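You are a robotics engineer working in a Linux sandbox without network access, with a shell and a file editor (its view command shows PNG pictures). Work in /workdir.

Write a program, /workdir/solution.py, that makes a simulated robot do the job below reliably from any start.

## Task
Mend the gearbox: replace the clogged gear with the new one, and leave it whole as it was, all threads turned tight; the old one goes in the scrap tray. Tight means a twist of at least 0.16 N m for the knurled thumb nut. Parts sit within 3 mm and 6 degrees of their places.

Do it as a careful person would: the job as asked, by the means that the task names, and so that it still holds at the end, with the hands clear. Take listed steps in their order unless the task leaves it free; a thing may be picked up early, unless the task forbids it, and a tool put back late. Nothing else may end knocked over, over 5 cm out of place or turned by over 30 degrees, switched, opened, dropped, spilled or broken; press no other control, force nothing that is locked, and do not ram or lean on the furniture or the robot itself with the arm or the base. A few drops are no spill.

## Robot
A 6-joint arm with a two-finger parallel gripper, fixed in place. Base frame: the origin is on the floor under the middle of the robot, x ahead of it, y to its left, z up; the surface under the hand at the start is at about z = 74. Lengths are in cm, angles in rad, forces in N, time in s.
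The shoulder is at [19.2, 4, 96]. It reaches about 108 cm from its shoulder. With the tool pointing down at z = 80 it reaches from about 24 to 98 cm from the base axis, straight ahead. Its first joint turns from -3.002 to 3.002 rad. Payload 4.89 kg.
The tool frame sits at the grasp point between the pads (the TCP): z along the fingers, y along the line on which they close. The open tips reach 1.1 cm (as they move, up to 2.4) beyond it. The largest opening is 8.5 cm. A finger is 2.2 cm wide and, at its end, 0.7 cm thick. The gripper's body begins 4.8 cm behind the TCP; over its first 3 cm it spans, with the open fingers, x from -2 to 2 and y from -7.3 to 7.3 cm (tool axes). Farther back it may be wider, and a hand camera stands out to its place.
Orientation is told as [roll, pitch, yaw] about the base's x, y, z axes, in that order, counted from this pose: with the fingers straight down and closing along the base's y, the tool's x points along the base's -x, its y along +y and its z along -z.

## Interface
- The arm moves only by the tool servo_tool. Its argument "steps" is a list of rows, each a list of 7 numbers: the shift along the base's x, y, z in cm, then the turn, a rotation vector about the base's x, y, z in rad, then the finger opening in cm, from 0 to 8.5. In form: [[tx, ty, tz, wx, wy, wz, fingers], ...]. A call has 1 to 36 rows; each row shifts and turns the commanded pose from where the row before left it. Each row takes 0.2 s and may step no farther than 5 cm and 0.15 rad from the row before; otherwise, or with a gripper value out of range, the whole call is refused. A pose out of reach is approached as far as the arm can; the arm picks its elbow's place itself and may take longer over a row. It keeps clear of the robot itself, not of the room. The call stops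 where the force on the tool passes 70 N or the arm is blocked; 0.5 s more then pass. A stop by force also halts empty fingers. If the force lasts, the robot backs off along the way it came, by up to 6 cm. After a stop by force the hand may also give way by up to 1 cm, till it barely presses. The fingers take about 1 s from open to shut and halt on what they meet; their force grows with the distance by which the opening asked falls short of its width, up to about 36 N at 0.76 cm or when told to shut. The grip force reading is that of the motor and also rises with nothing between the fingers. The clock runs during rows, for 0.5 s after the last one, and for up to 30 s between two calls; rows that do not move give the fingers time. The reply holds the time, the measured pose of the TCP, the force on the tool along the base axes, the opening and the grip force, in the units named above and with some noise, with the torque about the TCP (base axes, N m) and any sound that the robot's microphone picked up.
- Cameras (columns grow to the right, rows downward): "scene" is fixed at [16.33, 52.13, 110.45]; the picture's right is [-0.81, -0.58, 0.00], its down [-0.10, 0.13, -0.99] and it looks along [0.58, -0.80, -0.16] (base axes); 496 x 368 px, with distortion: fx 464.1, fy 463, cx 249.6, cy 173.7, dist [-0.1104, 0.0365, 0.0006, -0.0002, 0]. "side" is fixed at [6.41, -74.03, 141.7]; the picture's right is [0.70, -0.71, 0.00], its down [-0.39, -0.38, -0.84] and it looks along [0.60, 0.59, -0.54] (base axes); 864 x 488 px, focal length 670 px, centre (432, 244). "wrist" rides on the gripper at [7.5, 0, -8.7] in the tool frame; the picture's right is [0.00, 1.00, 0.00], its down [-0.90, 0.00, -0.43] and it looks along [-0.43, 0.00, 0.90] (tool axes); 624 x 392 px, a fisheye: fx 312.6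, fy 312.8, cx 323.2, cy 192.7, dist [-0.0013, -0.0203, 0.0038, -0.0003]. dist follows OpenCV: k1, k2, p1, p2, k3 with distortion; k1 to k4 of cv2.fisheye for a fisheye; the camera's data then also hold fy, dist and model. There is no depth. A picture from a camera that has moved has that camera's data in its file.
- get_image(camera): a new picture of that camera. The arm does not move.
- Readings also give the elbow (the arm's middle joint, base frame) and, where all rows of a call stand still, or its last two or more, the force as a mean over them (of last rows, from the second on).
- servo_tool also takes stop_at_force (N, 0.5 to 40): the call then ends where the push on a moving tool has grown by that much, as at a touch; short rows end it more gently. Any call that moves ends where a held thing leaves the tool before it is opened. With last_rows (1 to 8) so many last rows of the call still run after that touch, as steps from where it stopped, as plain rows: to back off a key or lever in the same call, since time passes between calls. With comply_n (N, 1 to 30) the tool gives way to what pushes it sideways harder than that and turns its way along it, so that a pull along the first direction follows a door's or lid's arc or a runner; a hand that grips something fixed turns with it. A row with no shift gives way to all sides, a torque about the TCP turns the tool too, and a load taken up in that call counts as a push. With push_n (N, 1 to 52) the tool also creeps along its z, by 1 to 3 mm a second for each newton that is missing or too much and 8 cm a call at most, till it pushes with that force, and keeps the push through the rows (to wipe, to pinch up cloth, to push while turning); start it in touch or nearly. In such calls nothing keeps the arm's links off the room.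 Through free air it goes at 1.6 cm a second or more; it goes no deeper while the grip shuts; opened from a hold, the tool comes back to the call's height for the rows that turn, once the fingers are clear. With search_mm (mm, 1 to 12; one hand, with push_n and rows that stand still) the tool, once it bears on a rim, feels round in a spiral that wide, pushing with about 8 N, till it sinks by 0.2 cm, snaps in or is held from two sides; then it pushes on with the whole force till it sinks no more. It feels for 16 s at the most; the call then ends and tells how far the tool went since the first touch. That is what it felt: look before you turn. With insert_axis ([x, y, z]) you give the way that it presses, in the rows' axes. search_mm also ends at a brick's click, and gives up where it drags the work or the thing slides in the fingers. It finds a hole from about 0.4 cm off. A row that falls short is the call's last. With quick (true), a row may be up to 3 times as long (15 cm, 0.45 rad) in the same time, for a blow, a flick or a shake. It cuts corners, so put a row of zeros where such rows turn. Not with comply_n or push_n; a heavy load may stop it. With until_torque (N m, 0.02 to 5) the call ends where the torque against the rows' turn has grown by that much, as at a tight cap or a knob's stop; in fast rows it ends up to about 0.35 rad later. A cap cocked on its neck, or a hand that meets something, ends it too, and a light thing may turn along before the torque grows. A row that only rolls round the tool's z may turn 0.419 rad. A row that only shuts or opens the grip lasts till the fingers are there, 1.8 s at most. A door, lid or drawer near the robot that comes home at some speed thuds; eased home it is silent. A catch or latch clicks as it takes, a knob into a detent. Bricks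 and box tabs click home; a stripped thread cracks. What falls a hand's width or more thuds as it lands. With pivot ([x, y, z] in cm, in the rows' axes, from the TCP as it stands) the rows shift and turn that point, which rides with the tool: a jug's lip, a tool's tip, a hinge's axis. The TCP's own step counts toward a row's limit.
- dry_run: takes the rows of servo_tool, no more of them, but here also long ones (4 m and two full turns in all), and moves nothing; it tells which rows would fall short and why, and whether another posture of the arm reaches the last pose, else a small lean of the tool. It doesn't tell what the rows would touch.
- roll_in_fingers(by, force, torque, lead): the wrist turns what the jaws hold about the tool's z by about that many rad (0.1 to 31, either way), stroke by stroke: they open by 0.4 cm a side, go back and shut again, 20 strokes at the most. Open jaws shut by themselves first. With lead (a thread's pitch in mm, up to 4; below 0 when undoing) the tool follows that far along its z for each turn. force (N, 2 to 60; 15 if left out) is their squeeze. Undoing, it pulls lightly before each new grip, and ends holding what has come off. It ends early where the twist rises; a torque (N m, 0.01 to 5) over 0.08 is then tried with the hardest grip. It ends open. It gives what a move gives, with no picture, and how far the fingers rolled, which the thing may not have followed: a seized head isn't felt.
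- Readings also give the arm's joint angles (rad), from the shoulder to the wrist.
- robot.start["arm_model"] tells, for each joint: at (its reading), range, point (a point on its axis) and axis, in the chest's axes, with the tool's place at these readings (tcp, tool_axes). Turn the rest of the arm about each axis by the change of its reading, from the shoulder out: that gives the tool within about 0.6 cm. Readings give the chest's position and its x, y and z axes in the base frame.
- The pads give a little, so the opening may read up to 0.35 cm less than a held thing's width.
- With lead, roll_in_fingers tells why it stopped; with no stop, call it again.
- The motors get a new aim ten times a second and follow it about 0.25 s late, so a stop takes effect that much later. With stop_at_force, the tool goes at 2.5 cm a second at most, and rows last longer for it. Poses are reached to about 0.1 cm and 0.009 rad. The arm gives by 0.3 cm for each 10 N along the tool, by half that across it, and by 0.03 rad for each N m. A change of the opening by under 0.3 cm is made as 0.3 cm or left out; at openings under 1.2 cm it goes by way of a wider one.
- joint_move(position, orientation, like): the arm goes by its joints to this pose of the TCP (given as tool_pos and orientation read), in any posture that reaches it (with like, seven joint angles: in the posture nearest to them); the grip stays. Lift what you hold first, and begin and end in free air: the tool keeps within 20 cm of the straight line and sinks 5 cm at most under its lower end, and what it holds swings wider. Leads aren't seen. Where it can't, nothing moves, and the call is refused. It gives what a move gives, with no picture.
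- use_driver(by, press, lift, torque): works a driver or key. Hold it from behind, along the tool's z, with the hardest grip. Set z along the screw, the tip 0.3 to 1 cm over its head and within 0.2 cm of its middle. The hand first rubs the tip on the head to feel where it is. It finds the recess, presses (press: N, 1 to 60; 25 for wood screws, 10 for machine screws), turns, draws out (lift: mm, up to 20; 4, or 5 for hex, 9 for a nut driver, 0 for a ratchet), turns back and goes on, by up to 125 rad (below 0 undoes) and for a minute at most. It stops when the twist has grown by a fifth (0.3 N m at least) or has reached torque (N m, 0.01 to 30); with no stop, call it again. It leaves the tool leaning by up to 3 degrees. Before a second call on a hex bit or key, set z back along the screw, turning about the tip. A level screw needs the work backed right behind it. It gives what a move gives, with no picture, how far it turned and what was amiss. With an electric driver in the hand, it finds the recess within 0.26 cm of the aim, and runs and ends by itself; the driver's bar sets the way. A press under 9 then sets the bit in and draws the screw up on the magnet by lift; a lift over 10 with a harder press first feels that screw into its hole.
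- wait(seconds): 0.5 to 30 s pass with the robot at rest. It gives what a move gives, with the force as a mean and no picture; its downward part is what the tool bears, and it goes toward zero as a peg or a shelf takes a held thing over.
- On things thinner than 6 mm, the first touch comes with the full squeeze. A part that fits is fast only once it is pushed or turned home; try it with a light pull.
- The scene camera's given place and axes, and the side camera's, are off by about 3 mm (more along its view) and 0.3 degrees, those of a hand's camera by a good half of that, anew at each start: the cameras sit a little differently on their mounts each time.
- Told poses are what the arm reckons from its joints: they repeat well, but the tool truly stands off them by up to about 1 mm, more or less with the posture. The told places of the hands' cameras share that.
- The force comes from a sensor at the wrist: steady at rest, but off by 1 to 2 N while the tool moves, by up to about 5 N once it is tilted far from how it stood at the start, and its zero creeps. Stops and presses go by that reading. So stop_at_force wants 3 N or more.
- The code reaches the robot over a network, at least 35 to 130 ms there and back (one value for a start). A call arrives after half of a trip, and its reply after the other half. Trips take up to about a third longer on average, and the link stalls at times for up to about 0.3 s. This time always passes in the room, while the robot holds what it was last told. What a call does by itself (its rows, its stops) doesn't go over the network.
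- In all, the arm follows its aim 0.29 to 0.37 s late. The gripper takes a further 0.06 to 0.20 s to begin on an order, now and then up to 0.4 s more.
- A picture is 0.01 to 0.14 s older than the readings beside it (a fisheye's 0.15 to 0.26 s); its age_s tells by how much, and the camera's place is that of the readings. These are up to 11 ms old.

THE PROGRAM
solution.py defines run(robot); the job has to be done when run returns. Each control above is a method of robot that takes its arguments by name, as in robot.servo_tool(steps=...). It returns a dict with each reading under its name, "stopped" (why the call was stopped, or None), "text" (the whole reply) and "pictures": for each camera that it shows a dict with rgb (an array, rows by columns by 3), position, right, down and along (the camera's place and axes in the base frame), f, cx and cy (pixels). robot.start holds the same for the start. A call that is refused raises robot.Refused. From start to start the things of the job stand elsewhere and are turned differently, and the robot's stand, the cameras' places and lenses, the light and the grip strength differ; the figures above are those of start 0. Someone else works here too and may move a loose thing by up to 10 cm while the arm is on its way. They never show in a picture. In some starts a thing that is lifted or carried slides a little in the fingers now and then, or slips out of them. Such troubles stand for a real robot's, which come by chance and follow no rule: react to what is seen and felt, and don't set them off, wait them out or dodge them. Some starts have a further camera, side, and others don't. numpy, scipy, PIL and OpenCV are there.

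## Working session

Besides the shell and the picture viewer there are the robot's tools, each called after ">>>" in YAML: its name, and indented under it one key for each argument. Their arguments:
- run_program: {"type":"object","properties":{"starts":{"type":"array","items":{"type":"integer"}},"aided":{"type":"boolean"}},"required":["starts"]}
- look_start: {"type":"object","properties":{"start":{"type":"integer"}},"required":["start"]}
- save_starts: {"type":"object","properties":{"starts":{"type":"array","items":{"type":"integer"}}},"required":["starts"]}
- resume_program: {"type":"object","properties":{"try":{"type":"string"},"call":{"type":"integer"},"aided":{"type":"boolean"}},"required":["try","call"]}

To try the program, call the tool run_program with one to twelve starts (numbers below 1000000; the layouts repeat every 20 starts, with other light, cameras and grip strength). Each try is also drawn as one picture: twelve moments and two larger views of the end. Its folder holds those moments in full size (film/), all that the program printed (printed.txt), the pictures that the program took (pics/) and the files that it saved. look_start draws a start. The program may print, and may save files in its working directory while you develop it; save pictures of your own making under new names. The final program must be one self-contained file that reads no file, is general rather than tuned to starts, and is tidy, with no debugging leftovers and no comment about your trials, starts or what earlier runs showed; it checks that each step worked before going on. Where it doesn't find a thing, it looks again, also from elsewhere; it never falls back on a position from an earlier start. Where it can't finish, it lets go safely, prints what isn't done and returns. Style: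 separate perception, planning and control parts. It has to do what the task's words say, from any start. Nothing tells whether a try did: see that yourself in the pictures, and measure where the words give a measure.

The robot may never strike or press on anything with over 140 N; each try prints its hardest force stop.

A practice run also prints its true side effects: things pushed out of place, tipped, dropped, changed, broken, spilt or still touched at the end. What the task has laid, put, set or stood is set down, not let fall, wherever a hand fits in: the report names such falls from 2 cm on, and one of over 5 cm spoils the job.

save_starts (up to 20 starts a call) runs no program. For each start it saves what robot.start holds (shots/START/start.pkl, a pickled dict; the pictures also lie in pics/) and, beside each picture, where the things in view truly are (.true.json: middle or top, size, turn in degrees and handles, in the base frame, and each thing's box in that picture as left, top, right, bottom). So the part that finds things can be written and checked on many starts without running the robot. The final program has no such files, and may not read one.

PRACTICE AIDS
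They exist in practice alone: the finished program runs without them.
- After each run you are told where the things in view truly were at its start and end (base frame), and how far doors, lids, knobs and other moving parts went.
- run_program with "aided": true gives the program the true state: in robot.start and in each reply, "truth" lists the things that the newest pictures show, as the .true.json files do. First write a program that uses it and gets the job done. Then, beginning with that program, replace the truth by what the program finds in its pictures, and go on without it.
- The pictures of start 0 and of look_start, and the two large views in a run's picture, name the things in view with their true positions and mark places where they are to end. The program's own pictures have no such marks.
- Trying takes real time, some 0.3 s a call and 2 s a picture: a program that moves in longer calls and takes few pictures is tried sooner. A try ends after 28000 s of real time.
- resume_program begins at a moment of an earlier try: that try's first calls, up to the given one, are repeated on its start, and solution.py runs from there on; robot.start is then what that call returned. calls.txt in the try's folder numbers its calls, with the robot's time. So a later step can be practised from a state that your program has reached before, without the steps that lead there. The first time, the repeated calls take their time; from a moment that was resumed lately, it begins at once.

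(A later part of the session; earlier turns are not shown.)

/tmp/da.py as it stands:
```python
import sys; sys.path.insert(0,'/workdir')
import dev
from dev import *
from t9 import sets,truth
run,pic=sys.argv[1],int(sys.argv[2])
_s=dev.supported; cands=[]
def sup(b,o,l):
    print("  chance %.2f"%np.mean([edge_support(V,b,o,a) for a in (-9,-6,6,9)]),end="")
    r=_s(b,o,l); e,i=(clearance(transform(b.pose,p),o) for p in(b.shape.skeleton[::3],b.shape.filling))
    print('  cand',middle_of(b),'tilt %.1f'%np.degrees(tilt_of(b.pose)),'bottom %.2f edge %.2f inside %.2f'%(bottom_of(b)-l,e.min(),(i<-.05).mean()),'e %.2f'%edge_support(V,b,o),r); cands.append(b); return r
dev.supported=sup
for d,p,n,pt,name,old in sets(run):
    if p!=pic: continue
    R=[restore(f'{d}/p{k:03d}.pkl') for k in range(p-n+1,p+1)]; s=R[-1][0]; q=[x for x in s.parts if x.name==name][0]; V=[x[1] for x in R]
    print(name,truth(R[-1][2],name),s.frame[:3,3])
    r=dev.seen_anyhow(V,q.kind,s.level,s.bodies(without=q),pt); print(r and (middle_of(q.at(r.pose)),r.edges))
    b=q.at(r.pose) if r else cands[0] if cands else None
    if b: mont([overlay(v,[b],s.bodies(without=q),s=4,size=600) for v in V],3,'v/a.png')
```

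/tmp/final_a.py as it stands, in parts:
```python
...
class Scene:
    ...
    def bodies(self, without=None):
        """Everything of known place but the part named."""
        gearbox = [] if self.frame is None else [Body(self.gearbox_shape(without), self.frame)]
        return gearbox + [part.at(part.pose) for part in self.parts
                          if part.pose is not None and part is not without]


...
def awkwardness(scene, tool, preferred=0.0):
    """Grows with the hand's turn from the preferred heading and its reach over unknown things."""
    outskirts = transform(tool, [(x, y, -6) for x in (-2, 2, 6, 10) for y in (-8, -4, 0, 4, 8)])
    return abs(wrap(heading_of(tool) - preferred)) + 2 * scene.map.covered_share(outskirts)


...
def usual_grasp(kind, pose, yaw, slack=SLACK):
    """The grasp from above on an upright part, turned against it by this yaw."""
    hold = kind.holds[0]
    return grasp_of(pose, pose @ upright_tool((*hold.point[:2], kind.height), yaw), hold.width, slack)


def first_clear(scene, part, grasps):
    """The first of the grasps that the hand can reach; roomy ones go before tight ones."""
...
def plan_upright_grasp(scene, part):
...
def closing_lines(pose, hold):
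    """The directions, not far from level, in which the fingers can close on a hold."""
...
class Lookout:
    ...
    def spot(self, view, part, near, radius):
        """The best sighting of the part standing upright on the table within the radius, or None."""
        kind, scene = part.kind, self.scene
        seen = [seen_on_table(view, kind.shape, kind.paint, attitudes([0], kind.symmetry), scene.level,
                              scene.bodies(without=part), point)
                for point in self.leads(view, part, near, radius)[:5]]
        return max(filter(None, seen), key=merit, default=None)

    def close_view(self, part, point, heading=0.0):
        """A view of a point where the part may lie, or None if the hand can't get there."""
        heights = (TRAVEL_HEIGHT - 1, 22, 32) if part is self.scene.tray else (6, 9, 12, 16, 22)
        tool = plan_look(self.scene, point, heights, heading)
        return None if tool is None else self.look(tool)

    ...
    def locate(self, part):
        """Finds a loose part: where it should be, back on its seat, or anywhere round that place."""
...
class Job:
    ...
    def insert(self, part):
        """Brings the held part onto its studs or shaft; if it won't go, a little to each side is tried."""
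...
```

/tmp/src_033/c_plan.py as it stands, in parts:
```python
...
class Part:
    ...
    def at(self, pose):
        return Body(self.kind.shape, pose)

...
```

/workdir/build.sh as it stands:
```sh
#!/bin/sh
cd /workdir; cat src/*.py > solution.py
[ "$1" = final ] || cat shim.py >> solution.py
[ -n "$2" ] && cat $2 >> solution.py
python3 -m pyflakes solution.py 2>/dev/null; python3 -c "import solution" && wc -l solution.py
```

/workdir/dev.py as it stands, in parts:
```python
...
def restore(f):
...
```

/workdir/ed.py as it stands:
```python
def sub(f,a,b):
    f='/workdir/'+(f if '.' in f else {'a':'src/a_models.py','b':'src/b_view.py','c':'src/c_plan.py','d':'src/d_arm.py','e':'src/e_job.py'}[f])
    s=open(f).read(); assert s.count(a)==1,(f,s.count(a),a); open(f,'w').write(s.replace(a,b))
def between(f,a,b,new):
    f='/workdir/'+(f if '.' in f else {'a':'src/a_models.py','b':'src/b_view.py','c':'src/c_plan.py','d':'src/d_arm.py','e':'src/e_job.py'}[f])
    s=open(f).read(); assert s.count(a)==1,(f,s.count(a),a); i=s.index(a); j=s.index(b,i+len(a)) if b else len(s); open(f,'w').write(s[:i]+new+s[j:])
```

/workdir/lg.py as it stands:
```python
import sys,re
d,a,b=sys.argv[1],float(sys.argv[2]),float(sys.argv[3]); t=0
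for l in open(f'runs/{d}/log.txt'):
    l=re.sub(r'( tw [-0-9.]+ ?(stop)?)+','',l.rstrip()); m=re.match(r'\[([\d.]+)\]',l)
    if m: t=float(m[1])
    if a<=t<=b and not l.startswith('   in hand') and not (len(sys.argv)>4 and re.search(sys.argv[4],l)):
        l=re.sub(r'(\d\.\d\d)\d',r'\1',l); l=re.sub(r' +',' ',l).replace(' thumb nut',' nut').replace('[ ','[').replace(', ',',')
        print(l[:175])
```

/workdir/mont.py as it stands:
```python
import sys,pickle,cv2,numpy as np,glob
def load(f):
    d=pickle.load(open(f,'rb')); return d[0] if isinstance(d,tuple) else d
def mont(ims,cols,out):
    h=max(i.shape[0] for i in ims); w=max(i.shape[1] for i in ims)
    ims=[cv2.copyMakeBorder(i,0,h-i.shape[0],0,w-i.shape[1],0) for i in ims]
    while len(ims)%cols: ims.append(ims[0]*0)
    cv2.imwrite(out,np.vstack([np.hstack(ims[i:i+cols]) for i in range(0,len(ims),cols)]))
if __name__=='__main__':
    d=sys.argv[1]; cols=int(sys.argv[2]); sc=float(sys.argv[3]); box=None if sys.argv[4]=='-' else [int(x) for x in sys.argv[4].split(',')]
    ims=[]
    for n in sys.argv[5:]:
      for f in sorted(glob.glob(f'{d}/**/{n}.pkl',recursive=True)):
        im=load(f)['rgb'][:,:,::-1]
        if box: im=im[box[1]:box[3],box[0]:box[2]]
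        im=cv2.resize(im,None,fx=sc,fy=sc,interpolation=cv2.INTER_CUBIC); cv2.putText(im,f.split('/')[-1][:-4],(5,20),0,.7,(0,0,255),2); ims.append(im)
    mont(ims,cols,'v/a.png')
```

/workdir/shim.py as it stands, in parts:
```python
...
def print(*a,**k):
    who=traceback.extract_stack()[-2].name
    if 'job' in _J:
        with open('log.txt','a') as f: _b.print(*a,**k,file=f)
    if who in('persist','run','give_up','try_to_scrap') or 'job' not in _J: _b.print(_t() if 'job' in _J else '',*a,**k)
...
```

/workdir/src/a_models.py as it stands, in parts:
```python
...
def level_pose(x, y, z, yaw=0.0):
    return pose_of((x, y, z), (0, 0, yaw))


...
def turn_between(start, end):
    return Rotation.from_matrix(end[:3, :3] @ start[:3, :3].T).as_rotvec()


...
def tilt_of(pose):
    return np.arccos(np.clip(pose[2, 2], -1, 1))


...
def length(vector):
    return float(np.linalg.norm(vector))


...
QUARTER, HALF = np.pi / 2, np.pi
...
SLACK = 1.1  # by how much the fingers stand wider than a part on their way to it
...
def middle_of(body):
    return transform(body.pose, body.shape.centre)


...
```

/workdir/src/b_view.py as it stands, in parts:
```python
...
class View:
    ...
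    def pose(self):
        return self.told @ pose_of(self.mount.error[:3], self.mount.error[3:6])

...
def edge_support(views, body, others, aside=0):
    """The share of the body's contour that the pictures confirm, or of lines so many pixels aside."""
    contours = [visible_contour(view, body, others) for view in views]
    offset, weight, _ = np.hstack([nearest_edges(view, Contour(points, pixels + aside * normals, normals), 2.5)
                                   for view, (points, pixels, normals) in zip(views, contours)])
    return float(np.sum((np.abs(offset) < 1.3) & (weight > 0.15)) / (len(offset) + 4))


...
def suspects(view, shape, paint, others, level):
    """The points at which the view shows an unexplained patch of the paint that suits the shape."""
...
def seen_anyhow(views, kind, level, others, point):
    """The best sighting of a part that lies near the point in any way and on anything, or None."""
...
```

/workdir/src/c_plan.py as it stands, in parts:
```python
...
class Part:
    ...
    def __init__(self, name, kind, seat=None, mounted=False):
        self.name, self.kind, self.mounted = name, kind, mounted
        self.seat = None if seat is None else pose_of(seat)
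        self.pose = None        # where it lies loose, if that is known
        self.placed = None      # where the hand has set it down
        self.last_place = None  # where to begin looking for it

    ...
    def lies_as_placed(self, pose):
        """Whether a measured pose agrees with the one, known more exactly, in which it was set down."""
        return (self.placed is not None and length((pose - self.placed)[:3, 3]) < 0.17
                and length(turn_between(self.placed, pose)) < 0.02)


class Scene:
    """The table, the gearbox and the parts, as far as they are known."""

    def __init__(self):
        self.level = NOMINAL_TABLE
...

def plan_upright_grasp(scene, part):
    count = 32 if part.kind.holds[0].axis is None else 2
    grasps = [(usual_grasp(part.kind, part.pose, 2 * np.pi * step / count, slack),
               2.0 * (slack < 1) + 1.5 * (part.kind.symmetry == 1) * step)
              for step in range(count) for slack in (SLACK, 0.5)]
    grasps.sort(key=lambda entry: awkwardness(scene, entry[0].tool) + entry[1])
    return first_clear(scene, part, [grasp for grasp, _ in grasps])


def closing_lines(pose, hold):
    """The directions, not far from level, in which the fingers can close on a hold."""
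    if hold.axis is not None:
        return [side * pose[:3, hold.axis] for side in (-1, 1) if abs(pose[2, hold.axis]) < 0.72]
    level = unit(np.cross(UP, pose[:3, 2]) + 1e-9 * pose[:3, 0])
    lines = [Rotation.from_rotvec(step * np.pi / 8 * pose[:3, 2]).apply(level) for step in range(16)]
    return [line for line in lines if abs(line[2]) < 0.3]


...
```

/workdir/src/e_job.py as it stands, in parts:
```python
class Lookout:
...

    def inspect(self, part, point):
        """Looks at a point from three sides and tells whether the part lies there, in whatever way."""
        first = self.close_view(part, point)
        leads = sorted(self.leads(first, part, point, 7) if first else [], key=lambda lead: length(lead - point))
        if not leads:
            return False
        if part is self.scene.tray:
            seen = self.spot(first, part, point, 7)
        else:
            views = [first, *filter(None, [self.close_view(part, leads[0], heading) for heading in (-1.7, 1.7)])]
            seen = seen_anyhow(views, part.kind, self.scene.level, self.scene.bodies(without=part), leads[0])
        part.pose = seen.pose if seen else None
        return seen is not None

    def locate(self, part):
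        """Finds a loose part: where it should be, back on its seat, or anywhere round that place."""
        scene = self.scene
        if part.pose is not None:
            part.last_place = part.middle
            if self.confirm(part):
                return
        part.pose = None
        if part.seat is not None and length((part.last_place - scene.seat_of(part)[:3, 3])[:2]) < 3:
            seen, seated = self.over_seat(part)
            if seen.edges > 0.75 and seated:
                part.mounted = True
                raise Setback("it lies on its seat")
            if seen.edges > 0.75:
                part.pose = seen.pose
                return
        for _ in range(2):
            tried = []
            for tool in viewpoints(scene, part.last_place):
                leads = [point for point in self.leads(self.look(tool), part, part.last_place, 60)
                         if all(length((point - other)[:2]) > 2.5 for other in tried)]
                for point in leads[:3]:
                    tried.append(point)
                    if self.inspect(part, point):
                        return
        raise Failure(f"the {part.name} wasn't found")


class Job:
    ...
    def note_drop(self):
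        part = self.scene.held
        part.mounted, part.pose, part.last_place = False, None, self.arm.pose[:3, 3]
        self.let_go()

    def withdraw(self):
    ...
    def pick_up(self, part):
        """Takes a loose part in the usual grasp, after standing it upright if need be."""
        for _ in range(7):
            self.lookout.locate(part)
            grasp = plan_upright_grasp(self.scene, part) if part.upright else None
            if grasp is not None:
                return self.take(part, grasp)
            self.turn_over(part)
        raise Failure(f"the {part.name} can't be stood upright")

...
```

```bash
cd /workdir && python3 - <<'E'
from ed import *
sub('c',"        self.placed = None      # where the hand has set it down\n","        self.placed = None      # where it last left the hand\n")
sub('c','''                and length(turn_between(self.placed, pose)) < 0.02)
''','''                and length(turn_between(self.placed, pose)) < 0.02)

    def keep_direction(self):
        """Of two poses that look alike, takes the one nearer to that in which the part left the hand."""
        if self.kind.symmetry == 2 and self.placed is not None and self.pose[:3, 0] @ self.placed[:3, 0] < 0:
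            self.pose = self.pose @ level_pose(0, 0, 0, HALF)
''')
between('c','def plan_upright_grasp(','def closing_lines(','''def plan_upright_grasp(scene, part):
    """The usual grasp on a loose part; one that isn't round is taken as it came off, if that can be."""
    count = 32 if part.kind.holds[0].axis is None else 2
    grasps = [(usual_grasp(part.kind, part.pose, 2 * np.pi * step / count, slack),
               2.0 * (slack < 1) + 3.0 * (count == 2) * step)
              for step in range(count) for slack in (SLACK, 0.5)]
    grasps.sort(key=lambda entry: awkwardness(scene, entry[0].tool) + entry[1])
    return first_clear(scene, part, [grasp for grasp, _ in grasps])


''')
sub('e','''        part.mounted, part.pose, part.last_place = False, None, self.arm.pose[:3, 3]
''','''        part.mounted, part.pose, part.last_place = False, None, self.arm.pose[:3, 3]
        part.placed = self.arm.pose @ self.scene.grasp.grip
''')
sub('e','''            self.lookout.locate(part)
            grasp = plan_upright_grasp''','''            self.lookout.locate(part)
            part.keep_direction()
            grasp = plan_upright_grasp''')
E
echo "INJECT=dict(p={'nut':.06,'bracket':.45,'cover':.45,'large gear':.1,'guide':.15,'clogged gear':.1,'new gear':.1},each=1,tilted=.3,seed=3)" > /tmp/extra.py; ./build.sh dev /tmp/extra.py
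```

```text
2021 solution.py
```

>>> run_program:
  starts: [68,69,70,71,72,73,74,75,76,77,78,79]
  aided: true

```text
start 68: the program ran to its end; ended at 1370 s after 635 calls; force stops 0; side effects: none; picture: runs/036_start68/film.png
truly, at the start (base frame, cm): new gear middle [56.9, 8.2, 74.7], turned 126.0 degrees; filament guide middle [63.0, -5.7, 80.7], turned -90.0 degrees; large reduction gear middle [63.0, -5.0, 82.4], turned -90.0 degrees; gear cover middle [63.0, -5.0, 82.6], turned -90.0 degrees; bracket fan middle [63.0, -5.0, 84.4], turned -90.0 degrees; knurled thumb nut middle [58.8, -5.0, 85.2], turned -90.0 degrees; knurled thumb nut middle [67.2, -5.0, 85.2], turned -90.0 degrees; scrap tray top [69.0, -35.0, 74.4], turned -90.0 degrees
truly, at the end (base frame, cm): new gear middle [63.0, -5.0, 80.5], turned -172.0 degrees; filament guide middle [63.0, -5.7, 80.7], turned -90.0 degrees; large reduction gear middle [63.0, -4.9, 82.4], turned -79.0 degrees; gear cover middle [63.0, -5.0, 82.6], turned -90.0 degrees; bracket fan middle [63.0, -4.9, 84.4], turned -91.0 degrees; knurled thumb nut middle [58.8, -5.0, 85.2], turned 1.0 degrees; knurled thumb nut middle [67.2, -5.0, 85.2], turned 104.0 degrees; clogged gear middle [68.9, -35.0, 75.1], turned -150.0 degrees; scrap tray top [69.0, -35.0, 74.4], turned -90.0 degrees; scrap tray middle [69.0, -35.0, 75.5], turned -90.0 degrees
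[263.0] take off the first thumb nut: injected
[482.8] take off the fan bracket: injected
[643.3] take off the gear cover: injected
[706.7] take off the large gear: injected
[860.0] fit the filament guide: the fingers met something on their way down
[896.8] fit the filament guide: injected
[1369.9] The gearbox is mended.

start 69: the program ran to its end; ended at 1779 s after 758 calls; force stops 0; side effects: none; picture: runs/036_start69/film.png
truly, at the start (base frame, cm): new gear middle [45.0, -9.5, 74.7], turned 93.0 degrees; filament guide middle [63.0, -15.7, 80.7], turned -90.0 degrees; large reduction gear middle [63.0, -15.0, 82.4], turned -90.0 degrees; gear cover middle [63.0, -15.0, 82.6], turned -90.0 degrees; bracket fan middle [63.0, -15.0, 84.4], turned -90.0 degrees; knurled thumb nut middle [58.8, -15.0, 85.2], turned -90.0 degrees; knurled thumb nut middle [67.2, -15.0, 85.2], turned -90.0 degrees; scrap tray top [69.0, -45.0, 74.4], turned -90.0 degrees
truly, at the end (base frame, cm): new gear middle [63.0, -15.0, 80.5], turned 155.0 degrees; filament guide middle [63.0, -15.7, 80.7], turned -90.0 degrees; large reduction gear middle [63.0, -15.0, 82.4], turned -90.0 degrees; gear cover middle [63.0, -15.0, 82.6], turned -91.0 degrees; bracket fan middle [63.0, -15.0, 84.4], turned -90.0 degrees; knurled thumb nut middle [58.8, -15.0, 85.2], turned -68.0 degrees; knurled thumb nut middle [67.2, -15.0, 85.2], turned -114.0 degrees; clogged gear middle [69.1, -45.0, 75.1], turned -150.0 degrees; scrap tray top [69.0, -45.0, 74.4], turned -90.0 degrees; scrap tray middle [69.0, -45.0, 75.5], turned -90.0 degrees; leaflet middle [95.9, -22.5, 87.3], turned -76.0 degrees
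[309.2] take off the fan bracket: injected
[565.0] take off the gear cover: injected
[628.8] take off the gear cover: it slipped out of the fingers
[694.0] take off the gear cover: it slipped out of the fingers
[910.2] take off the filament guide: injected
[979.3] take off the filament guide: it slipped out of the fingers
[1378.5] fit the first thumb nut: injected
[1778.5] The gearbox is mended.

start 70: the program ran to its end; ended at 1023 s after 492 calls; force stops 0; side effects: none; picture: runs/036_start70/film.png
truly, at the start (base frame, cm): new gear middle [83.9, -23.7, 74.7], turned 71.0 degrees; filament guide middle [73.0, -15.7, 80.7], turned -90.0 degrees; large reduction gear middle [73.0, -15.0, 82.4], turned -90.0 degrees; gear cover middle [73.0, -15.0, 82.6], turned -90.0 degrees; bracket fan middle [73.0, -15.0, 84.4], turned -90.0 degrees; knurled thumb nut middle [68.8, -15.0, 85.2], turned -90.0 degrees; knurled thumb nut middle [77.2, -15.0, 85.2], turned -90.0 degrees; scrap tray top [79.0, -45.0, 74.4], turned -90.0 degrees
truly, at the end (base frame, cm): new gear middle [73.0, -15.0, 80.5], turned 133.0 degrees; filament guide middle [73.0, -15.8, 80.7], turned -90.0 degrees; large reduction gear middle [73.0, -15.0, 82.4], turned -90.0 degrees; gear cover middle [73.0, -15.0, 82.6], turned -90.0 degrees; bracket fan middle [73.0, -15.0, 84.4], turned -90.0 degrees; knurled thumb nut middle [68.8, -14.9, 85.2], turned -1.0 degrees; knurled thumb nut middle [77.2, -14.9, 85.2], turned 6.0 degrees; clogged gear middle [79.1, -45.0, 75.1], turned -149.0 degrees; scrap tray top [79.0, -45.0, 74.4], turned -90.0 degrees; scrap tray middle [79.0, -45.0, 75.5], turned -90.0 degrees; leaflet middle [103.9, -15.4, 87.3], turned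 -82.0 degrees
[287.0] take off the fan bracket: injected
[345.5] take off the gear cover: injected
[651.0] fit the filament guide: injected
[1022.9] The gearbox is mended.

start 71: the program ran to its end; ended at 892 s after 434 calls; force stops 0; side effects: none; picture: runs/036_start71/film.png
truly, at the start (base frame, cm): new gear middle [52.4, -34.7, 74.7], turned -173.0 degrees; filament guide middle [58.0, -20.7, 80.7], turned -90.0 degrees; large reduction gear middle [58.0, -20.0, 82.4], turned -90.0 degrees; gear cover middle [58.0, -20.0, 82.6], turned -90.0 degrees; bracket fan middle [58.0, -20.0, 84.4], turned -90.0 degrees; knurled thumb nut middle [53.8, -20.0, 85.2], turned -90.0 degrees; knurled thumb nut middle [62.2, -20.0, 85.2], turned -90.0 degrees; scrap tray top [64.0, -50.0, 74.4], turned -90.0 degrees; scrap tray middle [64.0, -50.0, 75.5], turned -90.0 degrees
truly, at the end (base frame, cm): new gear middle [58.0, -20.0, 80.5], turned -156.0 degrees; filament guide middle [58.0, -20.7, 80.7], turned -90.0 degrees; large reduction gear middle [58.0, -20.0, 82.4], turned -90.0 degrees; gear cover middle [58.0, -19.9, 82.6], turned -90.0 degrees; bracket fan middle [58.0, -20.0, 84.4], turned -90.0 degrees; knurled thumb nut middle [53.8, -19.9, 85.2], turned 3.0 degrees; knurled thumb nut middle [62.2, -20.0, 85.2], turned 2.0 degrees; clogged gear middle [64.0, -49.9, 75.1], turned -150.0 degrees; scrap tray top [64.0, -50.0, 74.4], turned -90.0 degrees; scrap tray middle [64.0, -50.0, 75.5], turned -90.0 degrees; leaflet middle [87.8, -29.4, 87.3], turned -72.0 degrees
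[290.7] take off the fan bracket: injected
[353.6] take off the gear cover: injected
[891.7] The gearbox is mended.

start 72: the program ran to its end; ended at 1094 s after 526 calls; force stops 0; side effects: none; picture: runs/036_start72/film.png
truly, at the start (base frame, cm): new gear middle [74.3, -33.7, 74.7], turned -27.0 degrees; filament guide middle [68.0, -25.7, 80.7], turned -90.0 degrees; large reduction gear middle [68.0, -25.0, 82.4], turned -90.0 degrees; gear cover middle [68.0, -25.0, 82.6], turned -90.0 degrees; bracket fan middle [68.0, -25.0, 84.4], turned -90.0 degrees; knurled thumb nut middle [63.8, -25.0, 85.2], turned -90.0 degrees; knurled thumb nut middle [72.2, -25.0, 85.2], turned -90.0 degrees; scrap tray top [74.0, -55.0, 74.4], turned -90.0 degrees
truly, at the end (base frame, cm): new gear middle [68.0, -24.9, 80.5], turned 57.0 degrees; filament guide middle [68.1, -25.8, 80.7], turned -90.0 degrees; large reduction gear middle [68.0, -25.0, 82.4], turned -90.0 degrees; gear cover middle [68.1, -25.0, 82.6], turned -90.0 degrees; bracket fan middle [68.0, -25.0, 84.4], turned -90.0 degrees; knurled thumb nut middle [63.8, -24.9, 85.2], turned -2.0 degrees; knurled thumb nut middle [72.2, -25.0, 85.2], turned -42.0 degrees; clogged gear middle [73.7, -52.0, 75.1], turned -140.0 degrees; scrap tray top [74.0, -55.0, 74.4], turned -90.0 degrees; scrap tray middle [74.0, -55.0, 75.5], turned -90.0 degrees
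[312.2] take off the gear cover: injected
[560.2] scrap the clogged gear: injected
[663.4] fit the filament guide: injected
[817.3] fit the fan bracket: injected
[1094.2] The gearbox is mended.

start 73: the program ran to its end; ended at 1253 s after 585 calls; force stops 0; side effects: none; picture: runs/036_start73/film.png
truly, at the start (base frame, cm): new gear middle [75.2, -14.2, 74.7], turned -58.0 degrees; filament guide middle [68.0, -5.7, 80.7], turned -90.0 degrees; large reduction gear middle [68.0, -5.0, 82.4], turned -90.0 degrees; gear cover middle [68.0, -5.0, 82.6], turned -90.0 degrees; bracket fan middle [68.0, -5.0, 84.4], turned -90.0 degrees; knurled thumb nut middle [63.8, -5.0, 85.2], turned -90.0 degrees; knurled thumb nut middle [72.2, -5.0, 85.2], turned -90.0 degrees; scrap tray top [74.0, -35.0, 74.4], turned -90.0 degrees
truly, at the end (base frame, cm): new gear middle [68.0, -5.0, 80.5], turned 15.0 degrees; filament guide middle [68.0, -5.7, 80.7], turned -90.0 degrees; large reduction gear middle [68.0, -5.0, 82.4], turned -90.0 degrees; gear cover middle [68.1, -5.0, 82.6], turned -90.0 degrees; bracket fan middle [68.0, -5.0, 84.4], turned -90.0 degrees; knurled thumb nut middle [63.8, -4.9, 85.2], turned -4.0 degrees; knurled thumb nut middle [72.2, -4.9, 85.2], turned -3.0 degrees; clogged gear middle [74.1, -34.9, 75.1], turned -150.0 degrees; scrap tray top [74.0, -35.0, 74.4], turned -90.0 degrees; scrap tray middle [74.0, -35.0, 75.5], turned -90.0 degrees
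[284.6] take off the fan bracket: injected
[568.9] take off the gear cover: injected
[1253.5] The gearbox is mended.

start 74: the program ran to its end; ended at 953 s after 455 calls; force stops 0; side effects: none; picture: runs/036_start74/film.png
truly, at the start (base frame, cm): new gear middle [74.0, -28.2, 74.7], turned 74.0 degrees; filament guide middle [68.0, -15.7, 80.7], turned -90.0 degrees; large reduction gear middle [68.0, -15.0, 82.4], turned -90.0 degrees; gear cover middle [68.0, -15.0, 82.6], turned -90.0 degrees; bracket fan middle [68.0, -15.0, 84.4], turned -90.0 degrees; knurled thumb nut middle [63.8, -15.0, 85.2], turned -90.0 degrees; knurled thumb nut middle [72.2, -15.0, 85.2], turned -90.0 degrees; scrap tray top [74.0, -45.0, 74.4], turned -90.0 degrees
truly, at the end (base frame, cm): new gear middle [68.0, -15.0, 80.5], turned 137.0 degrees; filament guide middle [67.9, -15.7, 80.7], turned -90.0 degrees; large reduction gear middle [68.0, -15.0, 82.4], turned -90.0 degrees; gear cover middle [68.0, -14.9, 82.6], turned -90.0 degrees; bracket fan middle [67.9, -15.0, 84.4], turned -90.0 degrees; knurled thumb nut middle [63.8, -15.0, 85.2], turned 160.0 degrees; knurled thumb nut middle [72.2, -15.0, 85.2], turned -3.0 degrees; clogged gear middle [74.0, -44.9, 75.1], turned -150.0 degrees; scrap tray top [74.0, -45.0, 74.4], turned -90.0 degrees; scrap tray middle [74.0, -45.0, 75.5], turned -90.0 degrees
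[330.0] take off the gear cover: injected
[426.9] take off the filament guide: injected
[661.2] fit the fan bracket: injected
[953.0] The gearbox is mended.

start 75: the program ran to its end; ended at 1509 s after 693 calls; force stops 0; side effects: none; picture: runs/036_start75/film.png
truly, at the start (base frame, cm): new gear middle [53.5, -18.3, 74.7], turned 106.0 degrees; filament guide middle [63.0, -10.7, 80.7], turned -90.0 degrees; large reduction gear middle [63.0, -10.0, 82.4], turned -90.0 degrees; gear cover middle [63.0, -10.0, 82.6], turned -90.0 degrees; bracket fan middle [63.0, -10.0, 84.4], turned -90.0 degrees; knurled thumb nut middle [58.8, -10.0, 85.2], turned -90.0 degrees; knurled thumb nut middle [67.2, -10.0, 85.2], turned -90.0 degrees; clogged gear middle [63.0, -10.0, 80.5], turned -90.0 degrees; scrap tray top [69.0, -40.0, 74.4], turned -90.0 degrees
truly, at the end (base frame, cm): new gear middle [63.0, -9.9, 80.5], turned 167.0 degrees; filament guide middle [63.1, -10.7, 80.7], turned -90.0 degrees; large reduction gear middle [63.0, -10.0, 82.4], turned -90.0 degrees; gear cover middle [63.0, -10.0, 82.6], turned -90.0 degrees; bracket fan middle [63.0, -9.9, 84.4], turned -90.0 degrees; knurled thumb nut middle [58.8, -9.9, 85.2], turned 116.0 degrees; knurled thumb nut middle [67.2, -9.9, 85.2], turned -26.0 degrees; clogged gear middle [69.1, -39.9, 75.1], turned -135.0 degrees; scrap tray top [69.0, -40.0, 74.4], turned -90.0 degrees; scrap tray middle [69.0, -40.0, 75.5], turned -90.0 degrees
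[165.8] take off the second thumb nut: injected
[529.9] take off the fan bracket: injected
[804.0] scrap the clogged gear: injected
[813.2] scrap the clogged gear: it lies on its seat
[970.2] fit the gear cover: injected
[1154.7] fit the first thumb nut: injected
[1508.7] The gearbox is mended.

start 76: the program ran to its end; ended at 897 s after 442 calls; force stops 0; side effects: none; picture: runs/036_start76/film.png
truly, at the start (base frame, cm): new gear middle [50.4, -9.3, 74.7], turned 155.0 degrees; filament guide middle [63.0, -10.7, 80.7], turned -90.0 degrees; large reduction gear middle [63.0, -10.0, 82.4], turned -90.0 degrees; gear cover middle [63.0, -10.0, 82.6], turned -90.0 degrees; bracket fan middle [63.0, -10.0, 84.4], turned -90.0 degrees; knurled thumb nut middle [58.8, -10.0, 85.2], turned -90.0 degrees; knurled thumb nut middle [67.2, -10.0, 85.2], turned -90.0 degrees; scrap tray top [69.0, -40.0, 74.4], turned -90.0 degrees; leaflet middle [95.8, -18.8, 87.3], turned -96.0 degrees
truly, at the end (base frame, cm): new gear middle [63.0, -10.0, 80.5], turned -144.0 degrees; filament guide middle [63.1, -10.7, 80.7], turned -91.0 degrees; large reduction gear middle [63.0, -10.0, 82.4], turned -90.0 degrees; gear cover middle [63.0, -9.9, 82.6], turned -90.0 degrees; bracket fan middle [63.1, -10.0, 84.4], turned -90.0 degrees; knurled thumb nut middle [58.8, -10.0, 85.2], turned -4.0 degrees; knurled thumb nut middle [67.2, -10.0, 85.2], turned -1.0 degrees; clogged gear middle [69.0, -39.9, 75.1], turned -150.0 degrees; scrap tray top [69.0, -40.0, 74.4], turned -90.0 degrees; scrap tray middle [69.0, -40.0, 75.5], turned -90.0 degrees; leaflet middle [95.8, -18.8, 87.3], turned -96.0 degrees
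[285.1] take off the fan bracket: injected
[511.3] fit the filament guide: injected
[896.6] The gearbox is mended.

start 77: the program ran to its end; ended at 1009 s after 498 calls; force stops 0; side effects: none; picture: runs/036_start77/film.png
truly, at the start (base frame, cm): new gear middle [68.6, -26.6, 74.7], turned 35.0 degrees; filament guide middle [73.0, -15.7, 80.7], turned -90.0 degrees; large reduction gear middle [73.0, -15.0, 82.4], turned -90.0 degrees; gear cover middle [73.0, -15.0, 82.6], turned -90.0 degrees; bracket fan middle [73.0, -15.0, 84.4], turned -90.0 degrees; knurled thumb nut middle [68.8, -15.0, 85.2], turned -90.0 degrees; knurled thumb nut middle [77.2, -15.0, 85.2], turned -90.0 degrees; clogged gear middle [73.0, -15.0, 80.5], turned -90.0 degrees; scrap tray top [79.0, -45.0, 74.4], turned -90.0 degrees
truly, at the end (base frame, cm): new gear middle [73.0, -15.0, 80.5], turned 33.0 degrees; filament guide middle [73.0, -15.7, 80.7], turned -90.0 degrees; large reduction gear middle [73.0, -15.0, 82.4], turned -90.0 degrees; gear cover middle [73.0, -14.9, 82.6], turned -90.0 degrees; bracket fan middle [73.0, -15.0, 84.4], turned -90.0 degrees; knurled thumb nut middle [68.8, -14.9, 85.2], turned -5.0 degrees; knurled thumb nut middle [77.2, -14.9, 85.2], turned -1.0 degrees; clogged gear middle [79.0, -45.0, 75.1], turned -150.0 degrees; scrap tray top [79.0, -45.0, 74.4], turned -90.0 degrees; scrap tray middle [79.0, -45.0, 75.5], turned -90.0 degrees; leaflet middle [105.9, -20.6, 87.3], turned -98.0 degrees
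[292.5] take off the fan bracket: injected
[485.2] fit the new gear: injected
[574.0] fit the filament guide: injected
[699.0] fit the gear cover: injected
[1009.0] The gearbox is mended.

start 78: the program ran to its end; ended at 1024 s after 473 calls; force stops 0; side effects: none; picture: runs/036_start78/film.png
truly, at the start (base frame, cm): new gear middle [46.9, -11.5, 74.7], turned 15.0 degrees; filament guide middle [63.0, -10.7, 80.7], turned -90.0 degrees; large reduction gear middle [63.0, -10.0, 82.4], turned -90.0 degrees; gear cover middle [63.0, -10.0, 82.6], turned -90.0 degrees; bracket fan middle [63.0, -10.0, 84.4], turned -90.0 degrees; knurled thumb nut middle [58.8, -10.0, 85.2], turned -90.0 degrees; knurled thumb nut middle [67.2, -10.0, 85.2], turned -90.0 degrees; scrap tray top [69.0, -40.0, 74.4], turned -90.0 degrees; scrap tray middle [69.0, -40.0, 75.5], turned -90.0 degrees
truly, at the end (base frame, cm): new gear middle [46.9, -11.5, 74.7], turned 15.0 degrees; filament guide middle [63.0, -10.7, 80.7], turned -90.0 degrees; large reduction gear middle [56.3, -24.1, 75.1], turned 85.0 degrees; gear cover middle [55.0, 6.8, 75.1], turned 19.0 degrees; bracket fan middle [47.5, 1.4, 74.7], turned -90.0 degrees; knurled thumb nut middle [56.2, -21.3, 75.2], turned 172.0 degrees; knurled thumb nut middle [59.5, 5.3, 75.1], turned -68.0 degrees; scrap tray top [69.0, -40.0, 74.4], turned -90.0 degrees; scrap tray middle [69.0, -40.0, 75.5], turned -90.0 degrees; leaflet middle [103.0, -10.1, 87.3], turned -65.0 degrees
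[288.8] take off the fan bracket: injected
[449.0] take off the gear cover: injected
[512.0] take off the large gear: injected
[1023.6] Stopped: the large gear wasn't found. Not done: take off the large gear, take off the filament guide, scrap the clogged gear, fit the new gear, fit the filament guide, fit the large gear, fit the gear cover, fit the fan bracket, fit the first thumb nut, fit the second thumb nut, see that the clogged gear is in the tray.

start 79: the program ran to its end; ended at 1026 s after 489 calls; force stops 0; side effects: none; picture: runs/036_start79/film.png
truly, at the start (base frame, cm): new gear middle [52.2, -17.1, 74.7], turned -123.0 degrees; filament guide middle [63.0, -10.7, 80.7], turned -90.0 degrees; large reduction gear middle [63.0, -10.0, 82.4], turned -90.0 degrees; gear cover middle [63.0, -10.0, 82.6], turned -90.0 degrees; bracket fan middle [63.0, -10.0, 84.4], turned -90.0 degrees; knurled thumb nut middle [58.8, -10.0, 85.2], turned -90.0 degrees; knurled thumb nut middle [67.2, -10.0, 85.2], turned -90.0 degrees; clogged gear middle [63.0, -10.0, 80.5], turned -90.0 degrees; scrap tray top [69.0, -40.0, 74.4], turned -90.0 degrees
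truly, at the end (base frame, cm): new gear middle [63.0, -10.0, 80.5], turned -62.0 degrees; filament guide middle [63.0, -10.7, 80.7], turned -90.0 degrees; large reduction gear middle [63.0, -9.9, 82.4], turned -90.0 degrees; gear cover middle [63.0, -9.9, 82.6], turned -90.0 degrees; bracket fan middle [63.0, -10.0, 84.4], turned -90.0 degrees; knurled thumb nut middle [58.8, -9.9, 85.2], turned -3.0 degrees; knurled thumb nut middle [67.2, -9.9, 85.2], turned 2.0 degrees; clogged gear middle [69.0, -39.9, 75.1], turned -150.0 degrees; scrap tray top [69.0, -40.0, 74.4], turned -90.0 degrees; scrap tray middle [69.0, -40.0, 75.5], turned -90.0 degrees
[297.0] take off the fan bracket: injected
[299.4] take off the fan bracket: it lies on its seat
[487.5] fit the new gear: injected
[490.4] fit the new gear: it lies on its seat
[522.0] fit the filament guide: injected
[582.6] fit the filament guide: it slipped out of the fingers
[714.8] fit the gear cover: injected
[1026.3] The gearbox is mended.
```

```bash
cd /workdir && python3 lg.py 036_start78 505 700 | cut -c1-230 | head -40; cat /tmp/sv.py
```

```text
[512.0] DROP large gear at [55.08,-31.0,91.55] None z of: [3.84,-2.26] chest position: [0.01,-0.0,96.0] chest axes: [[1.0,0.0,0.0],[0.0,1.0,0.0],[0.0,0.0,1.0]]
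[513.1] == s09 take off the large gear
 p25 leads large gear: [[55.6,-24.6,77.3]] [([56.3,-24.1,75.1],85.0,161)]
 p28 anyhow 3 views at [55.13 -23.92 77.26]: None cpu 3
 p29 leads large gear: [[55.7,-25.6,74.9],[56.0,-23.9,77.3]] [([56.3,-24.1,75.1],85.0,161)]
 p30 leads large gear: [[56.0,-25.5,74.9],[55.1,-23.8,77.3],[56.8,-20.6,74.9],[66.5,-33.7,74.9],[64.6,-32.9,77.1]] [([56.3,-24.1,75.1],85.0,161)]
 p33 anyhow 3 views at [56.83 -20.73 74.88]: None cpu 5
 p36 anyhow 3 views at [63.36 -37.36 76.92]: None cpu 8
 p39 anyhow 3 views at [63.36 -36.99 76.56]: None cpu 4
 p40 leads large gear: [[55.5,-25.3,76.3]] [([56.3,-24.1,75.1],85.0,161)]
 p41 leads large gear: [[55.8,-25.3,76.9],[84.2,-31.7,74.9],[83.9,7.1,74.9]] [([56.3,-24.1,75.1],85.0,161)]
 p44 leads large gear: [[56.4,-25.0,77.3],[84.5,-24.2,74.9]] [([56.3,-24.1,75.1],85.0,161)]
 p46 leads large gear: [[57.8,-25.6,74.9],[56.6,-23.6,77.3],[66.6,-11.7,82.2],[66.2,-7.9,82.0]] [([56.3,-24.1,75.1],85.0,161)]
 p49 leads large gear: [[55.1,-25.6,74.9],[55.1,-23.1,77.1],[47.5,-10.9,74.9],[26.3,-43.3,74.9]] [([56.3,-24.1,75.1],85.0,161)]
 p52 leads large gear: [[56.7,-25.8,74.9],[54.9,-24.4,76.8]] [([56.3,-24.1,75.1],85.0,161)]
 p53 leads large gear: [[56.0,-25.4,76.5],[84.6,-33.4,74.9],[81.0,-71.0,74.9]] [([56.3,-24.1,75.1],85.0,161)]
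 p55 leads large gear: [[56.2,-25.5,76.2],[84.0,-29.8,74.9],[99.6,-34.5,74.9],[111.4,-34.1,74.9]] [([56.3,-24.1,75.1],85.0,161)]
 p58 anyhow 3 views at [102.53 -31.23 74.88]: None cpu 3
 p60 leads large gear: [] [([56.3,-24.1,75.1],85.0,161)]
 p61 leads large gear: [[55.6,-24.7,77.1]] [([56.3,-24.1,75.1],85.0,161)]
 p64 anyhow 3 views at [55.14 -23.84 77.24]: None cpu 3
 p65 leads large gear: [[55.7,-25.6,74.9],[56.1,-23.8,77.3],[91.2,-9.4,74.9]] [([56.3,-24.1,75.1],85.0,161)]
 p67 leads large gear: [[56.0,-25.5,74.9],[55.1,-23.7,77.3],[56.8,-20.7,74.9],[66.8,-33.7,74.9],[64.9,-32.8,77.1]] [([56.3,-24.1,75.1],85.0,161)]
 p70 anyhow 3 views at [56.95 -20.81 74.88]: None cpu 3
 p73 anyhow 3 views at [63.38 -37.39 77.12]: None cpu 5
 p75 leads large gear: [[55.6,-25.4,76.1]] [([56.3,-24.1,75.1],85.0,161)]
 p76 leads large gear: [[55.8,-25.3,76.9]] [([56.3,-24.1,75.1],85.0,161)]
 p77 leads large gear: [[56.5,-25.0,77.3],[63.7,-38.0,77.5],[85.4,4.5,74.9]] [([56.3,-24.1,75.1],85.0,161)]
 p80 anyhow 3 views at [63.41 -39.29 76.26]: None cpu 5
 p82 leads large gear: [[57.2,-25.5,74.9],[56.7,-23.4,77.3],[66.6,-11.7,82.2],[66.3,-7.9,82.0]] [([56.3,-24.1,75.1],85.0,161)]
 p85 leads large gear: [[55.3,-25.5,74.9],[56.7,-21.1,74.9],[55.2,-23.1,77.1],[46.9,-11.2,76.2],[26.3,-43.3,74.9],[87.3,1.4,74.9]] [([56.3,-24.1,75.1],85.0,161)]
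 p89 leads large gear: [[56.6,-25.8,74.9],[54.9,-24.4,76.8]] [([56.3,-24.1,75.1],85.0,161)]
 p90 leads large gear: [[55.9,-25.1,76.8],[81.2,-71.1,74.9]] [([56.3,-24.1,75.1],85.0,161)]
 p92 leads large gear: [[56.2,-25.5,76.5],[111.8,-47.2,74.9]] [([56.3,-24.1,75.1],85.0,161)]
 p94 leads large gear: [] [([56.3,-24.1,75.1],85.0,161)]
Stopped: the large gear wasn't found. Not done: take off the large gear,take off the filament guide,scrap the clogged gear,fit the new gear,fit the filament guide,fit the larg
import sys; sys.path.insert(0,'/workdir')
from dev import *
d=sys.argv[1]; ims=[]
for k in sys.argv[2:]:
    s,v,st=restore(f'/workdir/runs/{d}/p{int(k):03d}.pkl'); ims.append(np.ascontiguousarray(v.raw[:,:,::-1]).astype(np.uint8))
mont(ims,3,'/workdir/v/a.png')
```

```bash
cd /workdir && python3 /tmp/sv.py 036_start78 25 26 27 28 29 30; cp v/a.png v/b.png; python3 /tmp/da.py 036_start78 28
```

```text
large gear [(array([ 56.3, -24.1,  75.1]), 161)] [63.005 -9.938 74.01 ]
None
```

View /workdir/v/b.png

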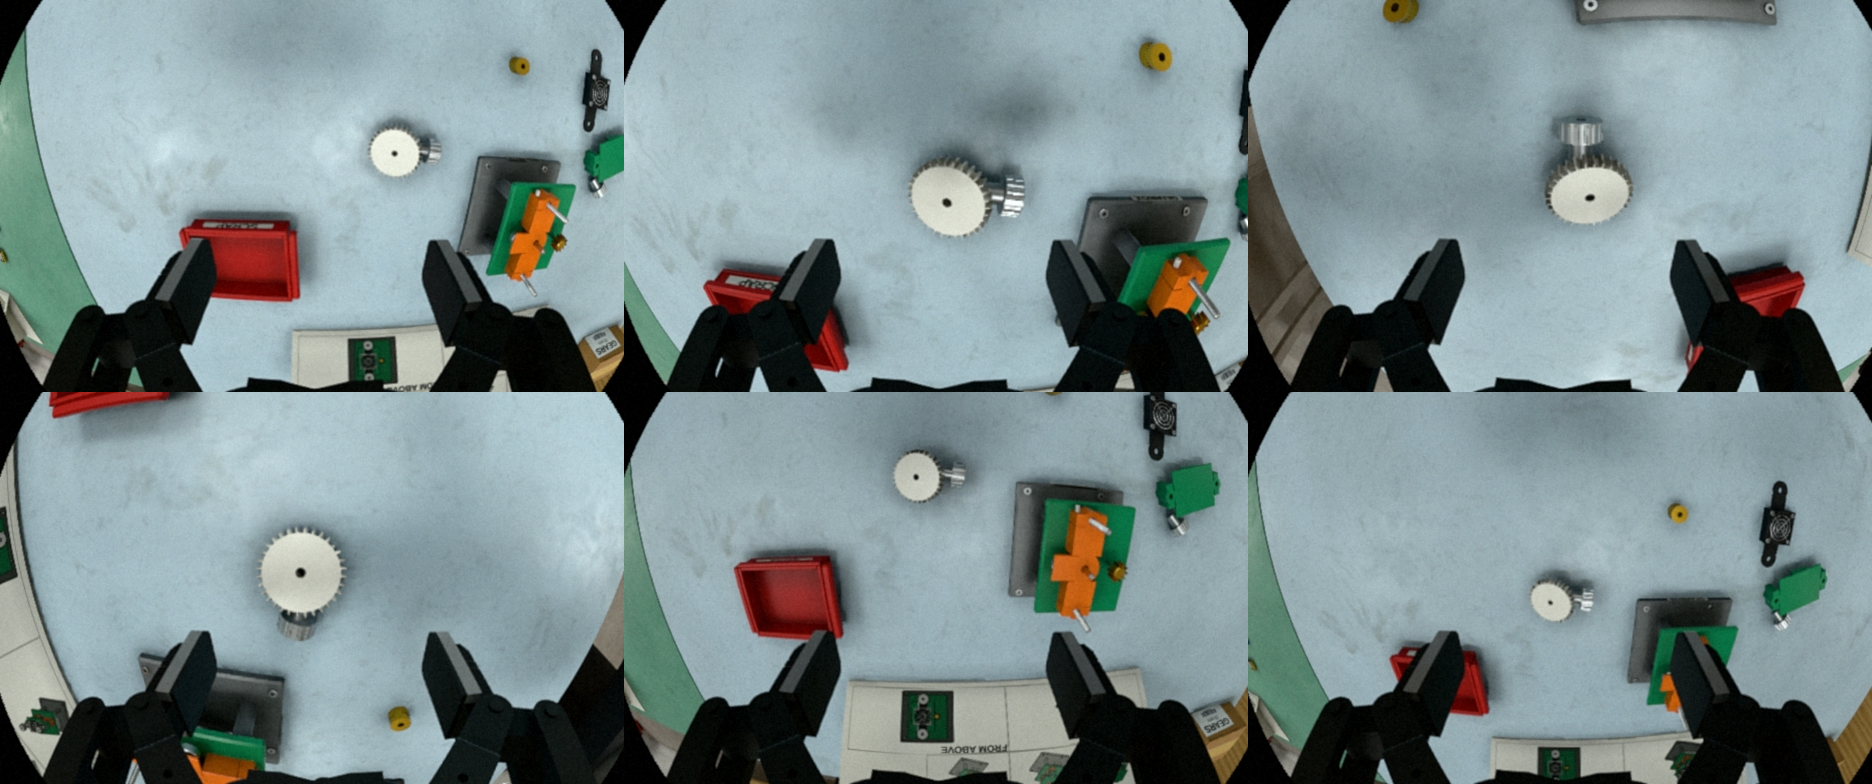

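```bash
cd /workdir && cat > /tmp/kn.py <<'E'
import sys; sys.path.insert(0,'/workdir')
import dev
from dev import *
R=[restore(f'runs/036_start78/p{k:03d}.pkl') for k in (26,27,28)]; s=R[-1][0]; V=[x[1] for x in R]
q=[x for x in s.parts if x.name=='large gear'][0]
for o in s.parts:
    if o.pose is not None: print(o.name,o.middle,'%.2f'%edge_support(V,o.at(o.pose),s.bodies(without=o)))
n=[o for o in s.parts if o.pose is not None and length(o.middle-(55.1,-23.9,76))<6]
for o in n: o.last_place,o.pose=o.middle,None
pts=suspects(V[0],q.kind.shape,q.kind.paint,s.bodies(without=q),s.level); print(pts)
for pt in [np.array([55.13,-23.92,77.26]),*pts[:1]]:
    r=seen_anyhow(V,q.kind,s.level,s.bodies(without=q),pt); print(r and (middle_of(q.at(r.pose)),np.degrees(tilt_of(r.pose)),r.edges,r.colour))
if r:
  q.pose=r.pose
  for o in n:
    pts=suspects(V[0],o.kind.shape,o.kind.paint,s.bodies(without=o),s.level); print(pts)
    for pt in [o.last_place,*[p for p in pts if length(p-o.last_place)<7]]:
        r=seen_anyhow(V,o.kind,s.level,s.bodies(without=o),pt); print(o.name,r and (middle_of(o.at(r.pose)),np.degrees(tilt_of(r.pose)),r.edges,r.colour))
E
python3 /tmp/kn.py
```

```text
gear cover [55.015  6.797 75.071] 0.88
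fan bracket [47.531  1.42  74.687] 0.83
first thumb nut [58.542  4.519 75.246] 0.76
second thumb nut [ 56.482 -23.511  75.246] 0.09
new gear [ 46.913 -11.495  74.71 ] 0.88
scrap tray [ 69.077 -39.868  75.485] 0.59
[array([ 56.529, -23.712,  74.885])]
(array([ 56.363, -23.982,  75.225]), np.float64(148.98574656597552), 0.8942307692307693, 0.957685664939551)
(array([ 56.352, -23.984,  75.224]), np.float64(148.99191264768183), 0.8867924528301887, 0.9580812445980985)
[array([ 55.037, -21.251,  77.467]), array([ 56.108, -20.766,  75.245]), array([ 65.981, -32.342,  76.912]), array([ 67.98 , -33.233,  75.245])]
second thumb nut (array([ 56.153, -21.327,  75.191]), np.float64(89.99789764540614), 0.8122270742358079, 0.9988392338943702)
second thumb nut (array([ 56.155, -21.327,  75.191]), np.float64(89.99749263642059), 0.7947598253275109, 0.9988399071925754)
second thumb nut (array([ 56.156, -21.327,  75.189]), np.float64(89.99547990836555), 0.7922077922077922, 0.9988395706411373)
```

```bash
cd /workdir && python3 - <<'E'
from ed import *
between('e','    def inspect(self, part, point):','    def locate(self, part):','''    def forget_displaced(self, views, point):
        """Gives up, and returns, the parts near a point that are no longer seen where they were."""
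        scene = self.scene
        displaced = [part for part in scene.parts if part.pose is not None and part is not scene.tray
                     and length(part.middle - point) < 8
                     and edge_support(views, part.at(part.pose), scene.bodies(without=part)) < 0.35]
        for part in displaced:
            part.last_place, part.pose = part.middle, None
        return displaced

    def inspect(self, part, point):
        """Looks at a point from three sides and tells whether the part lies there, in whatever way.

        Parts that it may have hit in falling are found anew in the same views."""
        scene, first = self.scene, self.close_view(part, point)
        leads = sorted(self.leads(first, part, point, 7) if first else [], key=lambda lead: length(lead - point))
        if leads and part is scene.tray:
            seen = self.spot(first, part, point, 7)
            part.pose = seen.pose if seen else None
        elif leads:
            views = [first, *filter(None, [self.close_view(part, leads[0], heading) for heading in (-1.7, 1.7)])]
            displaced = self.forget_displaced(views, leads[0])
            for sought, place in [(part, leads[0]), *[(other, other.last_place) for other in displaced]]:
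                seen = seen_anyhow(views, sought.kind, scene.level, scene.bodies(without=sought), place)
                sought.pose = seen.pose if seen else None
        return part.pose is not None

''')
E
cat resume.py; python3 resume.py runs/036_start78 s09 "MAX_STEPS=99"
```

```text
"""python3 resume.py RUN STATE [extra code] -> builds solution.py resuming from that state; prints the call number"""
import sys,pickle,base64,zlib,re,subprocess
run,name=sys.argv[1:3]
st=pickle.load(open(f'{run}/{name}.pkl','rb'))[1]
calls=[(int(l.split()[0]),float(l.split()[1]),l.split()[3]) for l in open(f'{run}/calls.txt') if re.match(r'\d+ [\d.]+ s',l)]
n=min(calls,key=lambda c:abs(c[1]-st['time']))
open('/tmp/extra.py','w').write(f"import base64,zlib\nRESUME=pickle.loads(zlib.decompress(base64.b64decode({base64.b64encode(zlib.compress(pickle.dumps(st)))!r})))\n"+(sys.argv[3] if len(sys.argv)>3 else '')+'\n')
subprocess.run(['./build.sh','dev','/tmp/extra.py'])
print('state time',st['time'],st['step'],'-> call',n)
2036 solution.py
state time 513.1 take off the large gear -> call (241, 513.1, 'servo_tool')
```

>>> resume_program:
  try: "036_start78"
  call: 241
  aided: true

```text
start 78: the program ran to its end; ended at 1596 s after 487 calls; force stops 0; side effects: none; picture: runs/037_start78/film.png
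truly, at the start (base frame, cm): new gear middle [46.9, -11.5, 74.7], turned 15.0 degrees; filament guide middle [63.0, -10.7, 80.7], turned -90.0 degrees; large reduction gear middle [63.0, -10.0, 82.4], turned -90.0 degrees; gear cover middle [63.0, -10.0, 82.6], turned -90.0 degrees; bracket fan middle [63.0, -10.0, 84.4], turned -90.0 degrees; knurled thumb nut middle [58.8, -10.0, 85.2], turned -90.0 degrees; knurled thumb nut middle [67.2, -10.0, 85.2], turned -90.0 degrees; scrap tray top [69.0, -40.0, 74.4], turned -90.0 degrees; scrap tray middle [69.0, -40.0, 75.5], turned -90.0 degrees
truly, at the end (base frame, cm): new gear middle [63.0, -10.0, 80.5], turned 154.0 degrees; filament guide middle [63.1, -10.7, 80.7], turned -90.0 degrees; large reduction gear middle [63.0, -10.0, 82.4], turned 81.0 degrees; gear cover middle [63.1, -9.9, 82.6], turned 90.0 degrees; bracket fan middle [63.0, -9.9, 84.4], turned -90.0 degrees; knurled thumb nut middle [58.8, -10.0, 85.2], turned -136.0 degrees; knurled thumb nut middle [67.2, -10.0, 85.2], turned 36.0 degrees; clogged gear middle [69.0, -39.9, 75.3], turned -90.0 degrees; scrap tray top [69.0, -40.0, 74.4], turned -90.0 degrees; scrap tray middle [69.0, -40.0, 75.5], turned -90.0 degrees; leaflet middle [91.5, -14.0, 87.3], turned -89.0 degrees
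[708.3] scrap the clogged gear: it slipped out of the fingers
[719.3] scrap the clogged gear: it lies on its seat
[736.1] scrap the clogged gear: it slipped out of the fingers
[946.8] fit the large gear: it has shifted in the fingers
[1280.2] fit the second thumb nut: it slipped out of the fingers
[1595.6] The gearbox is mended.
```

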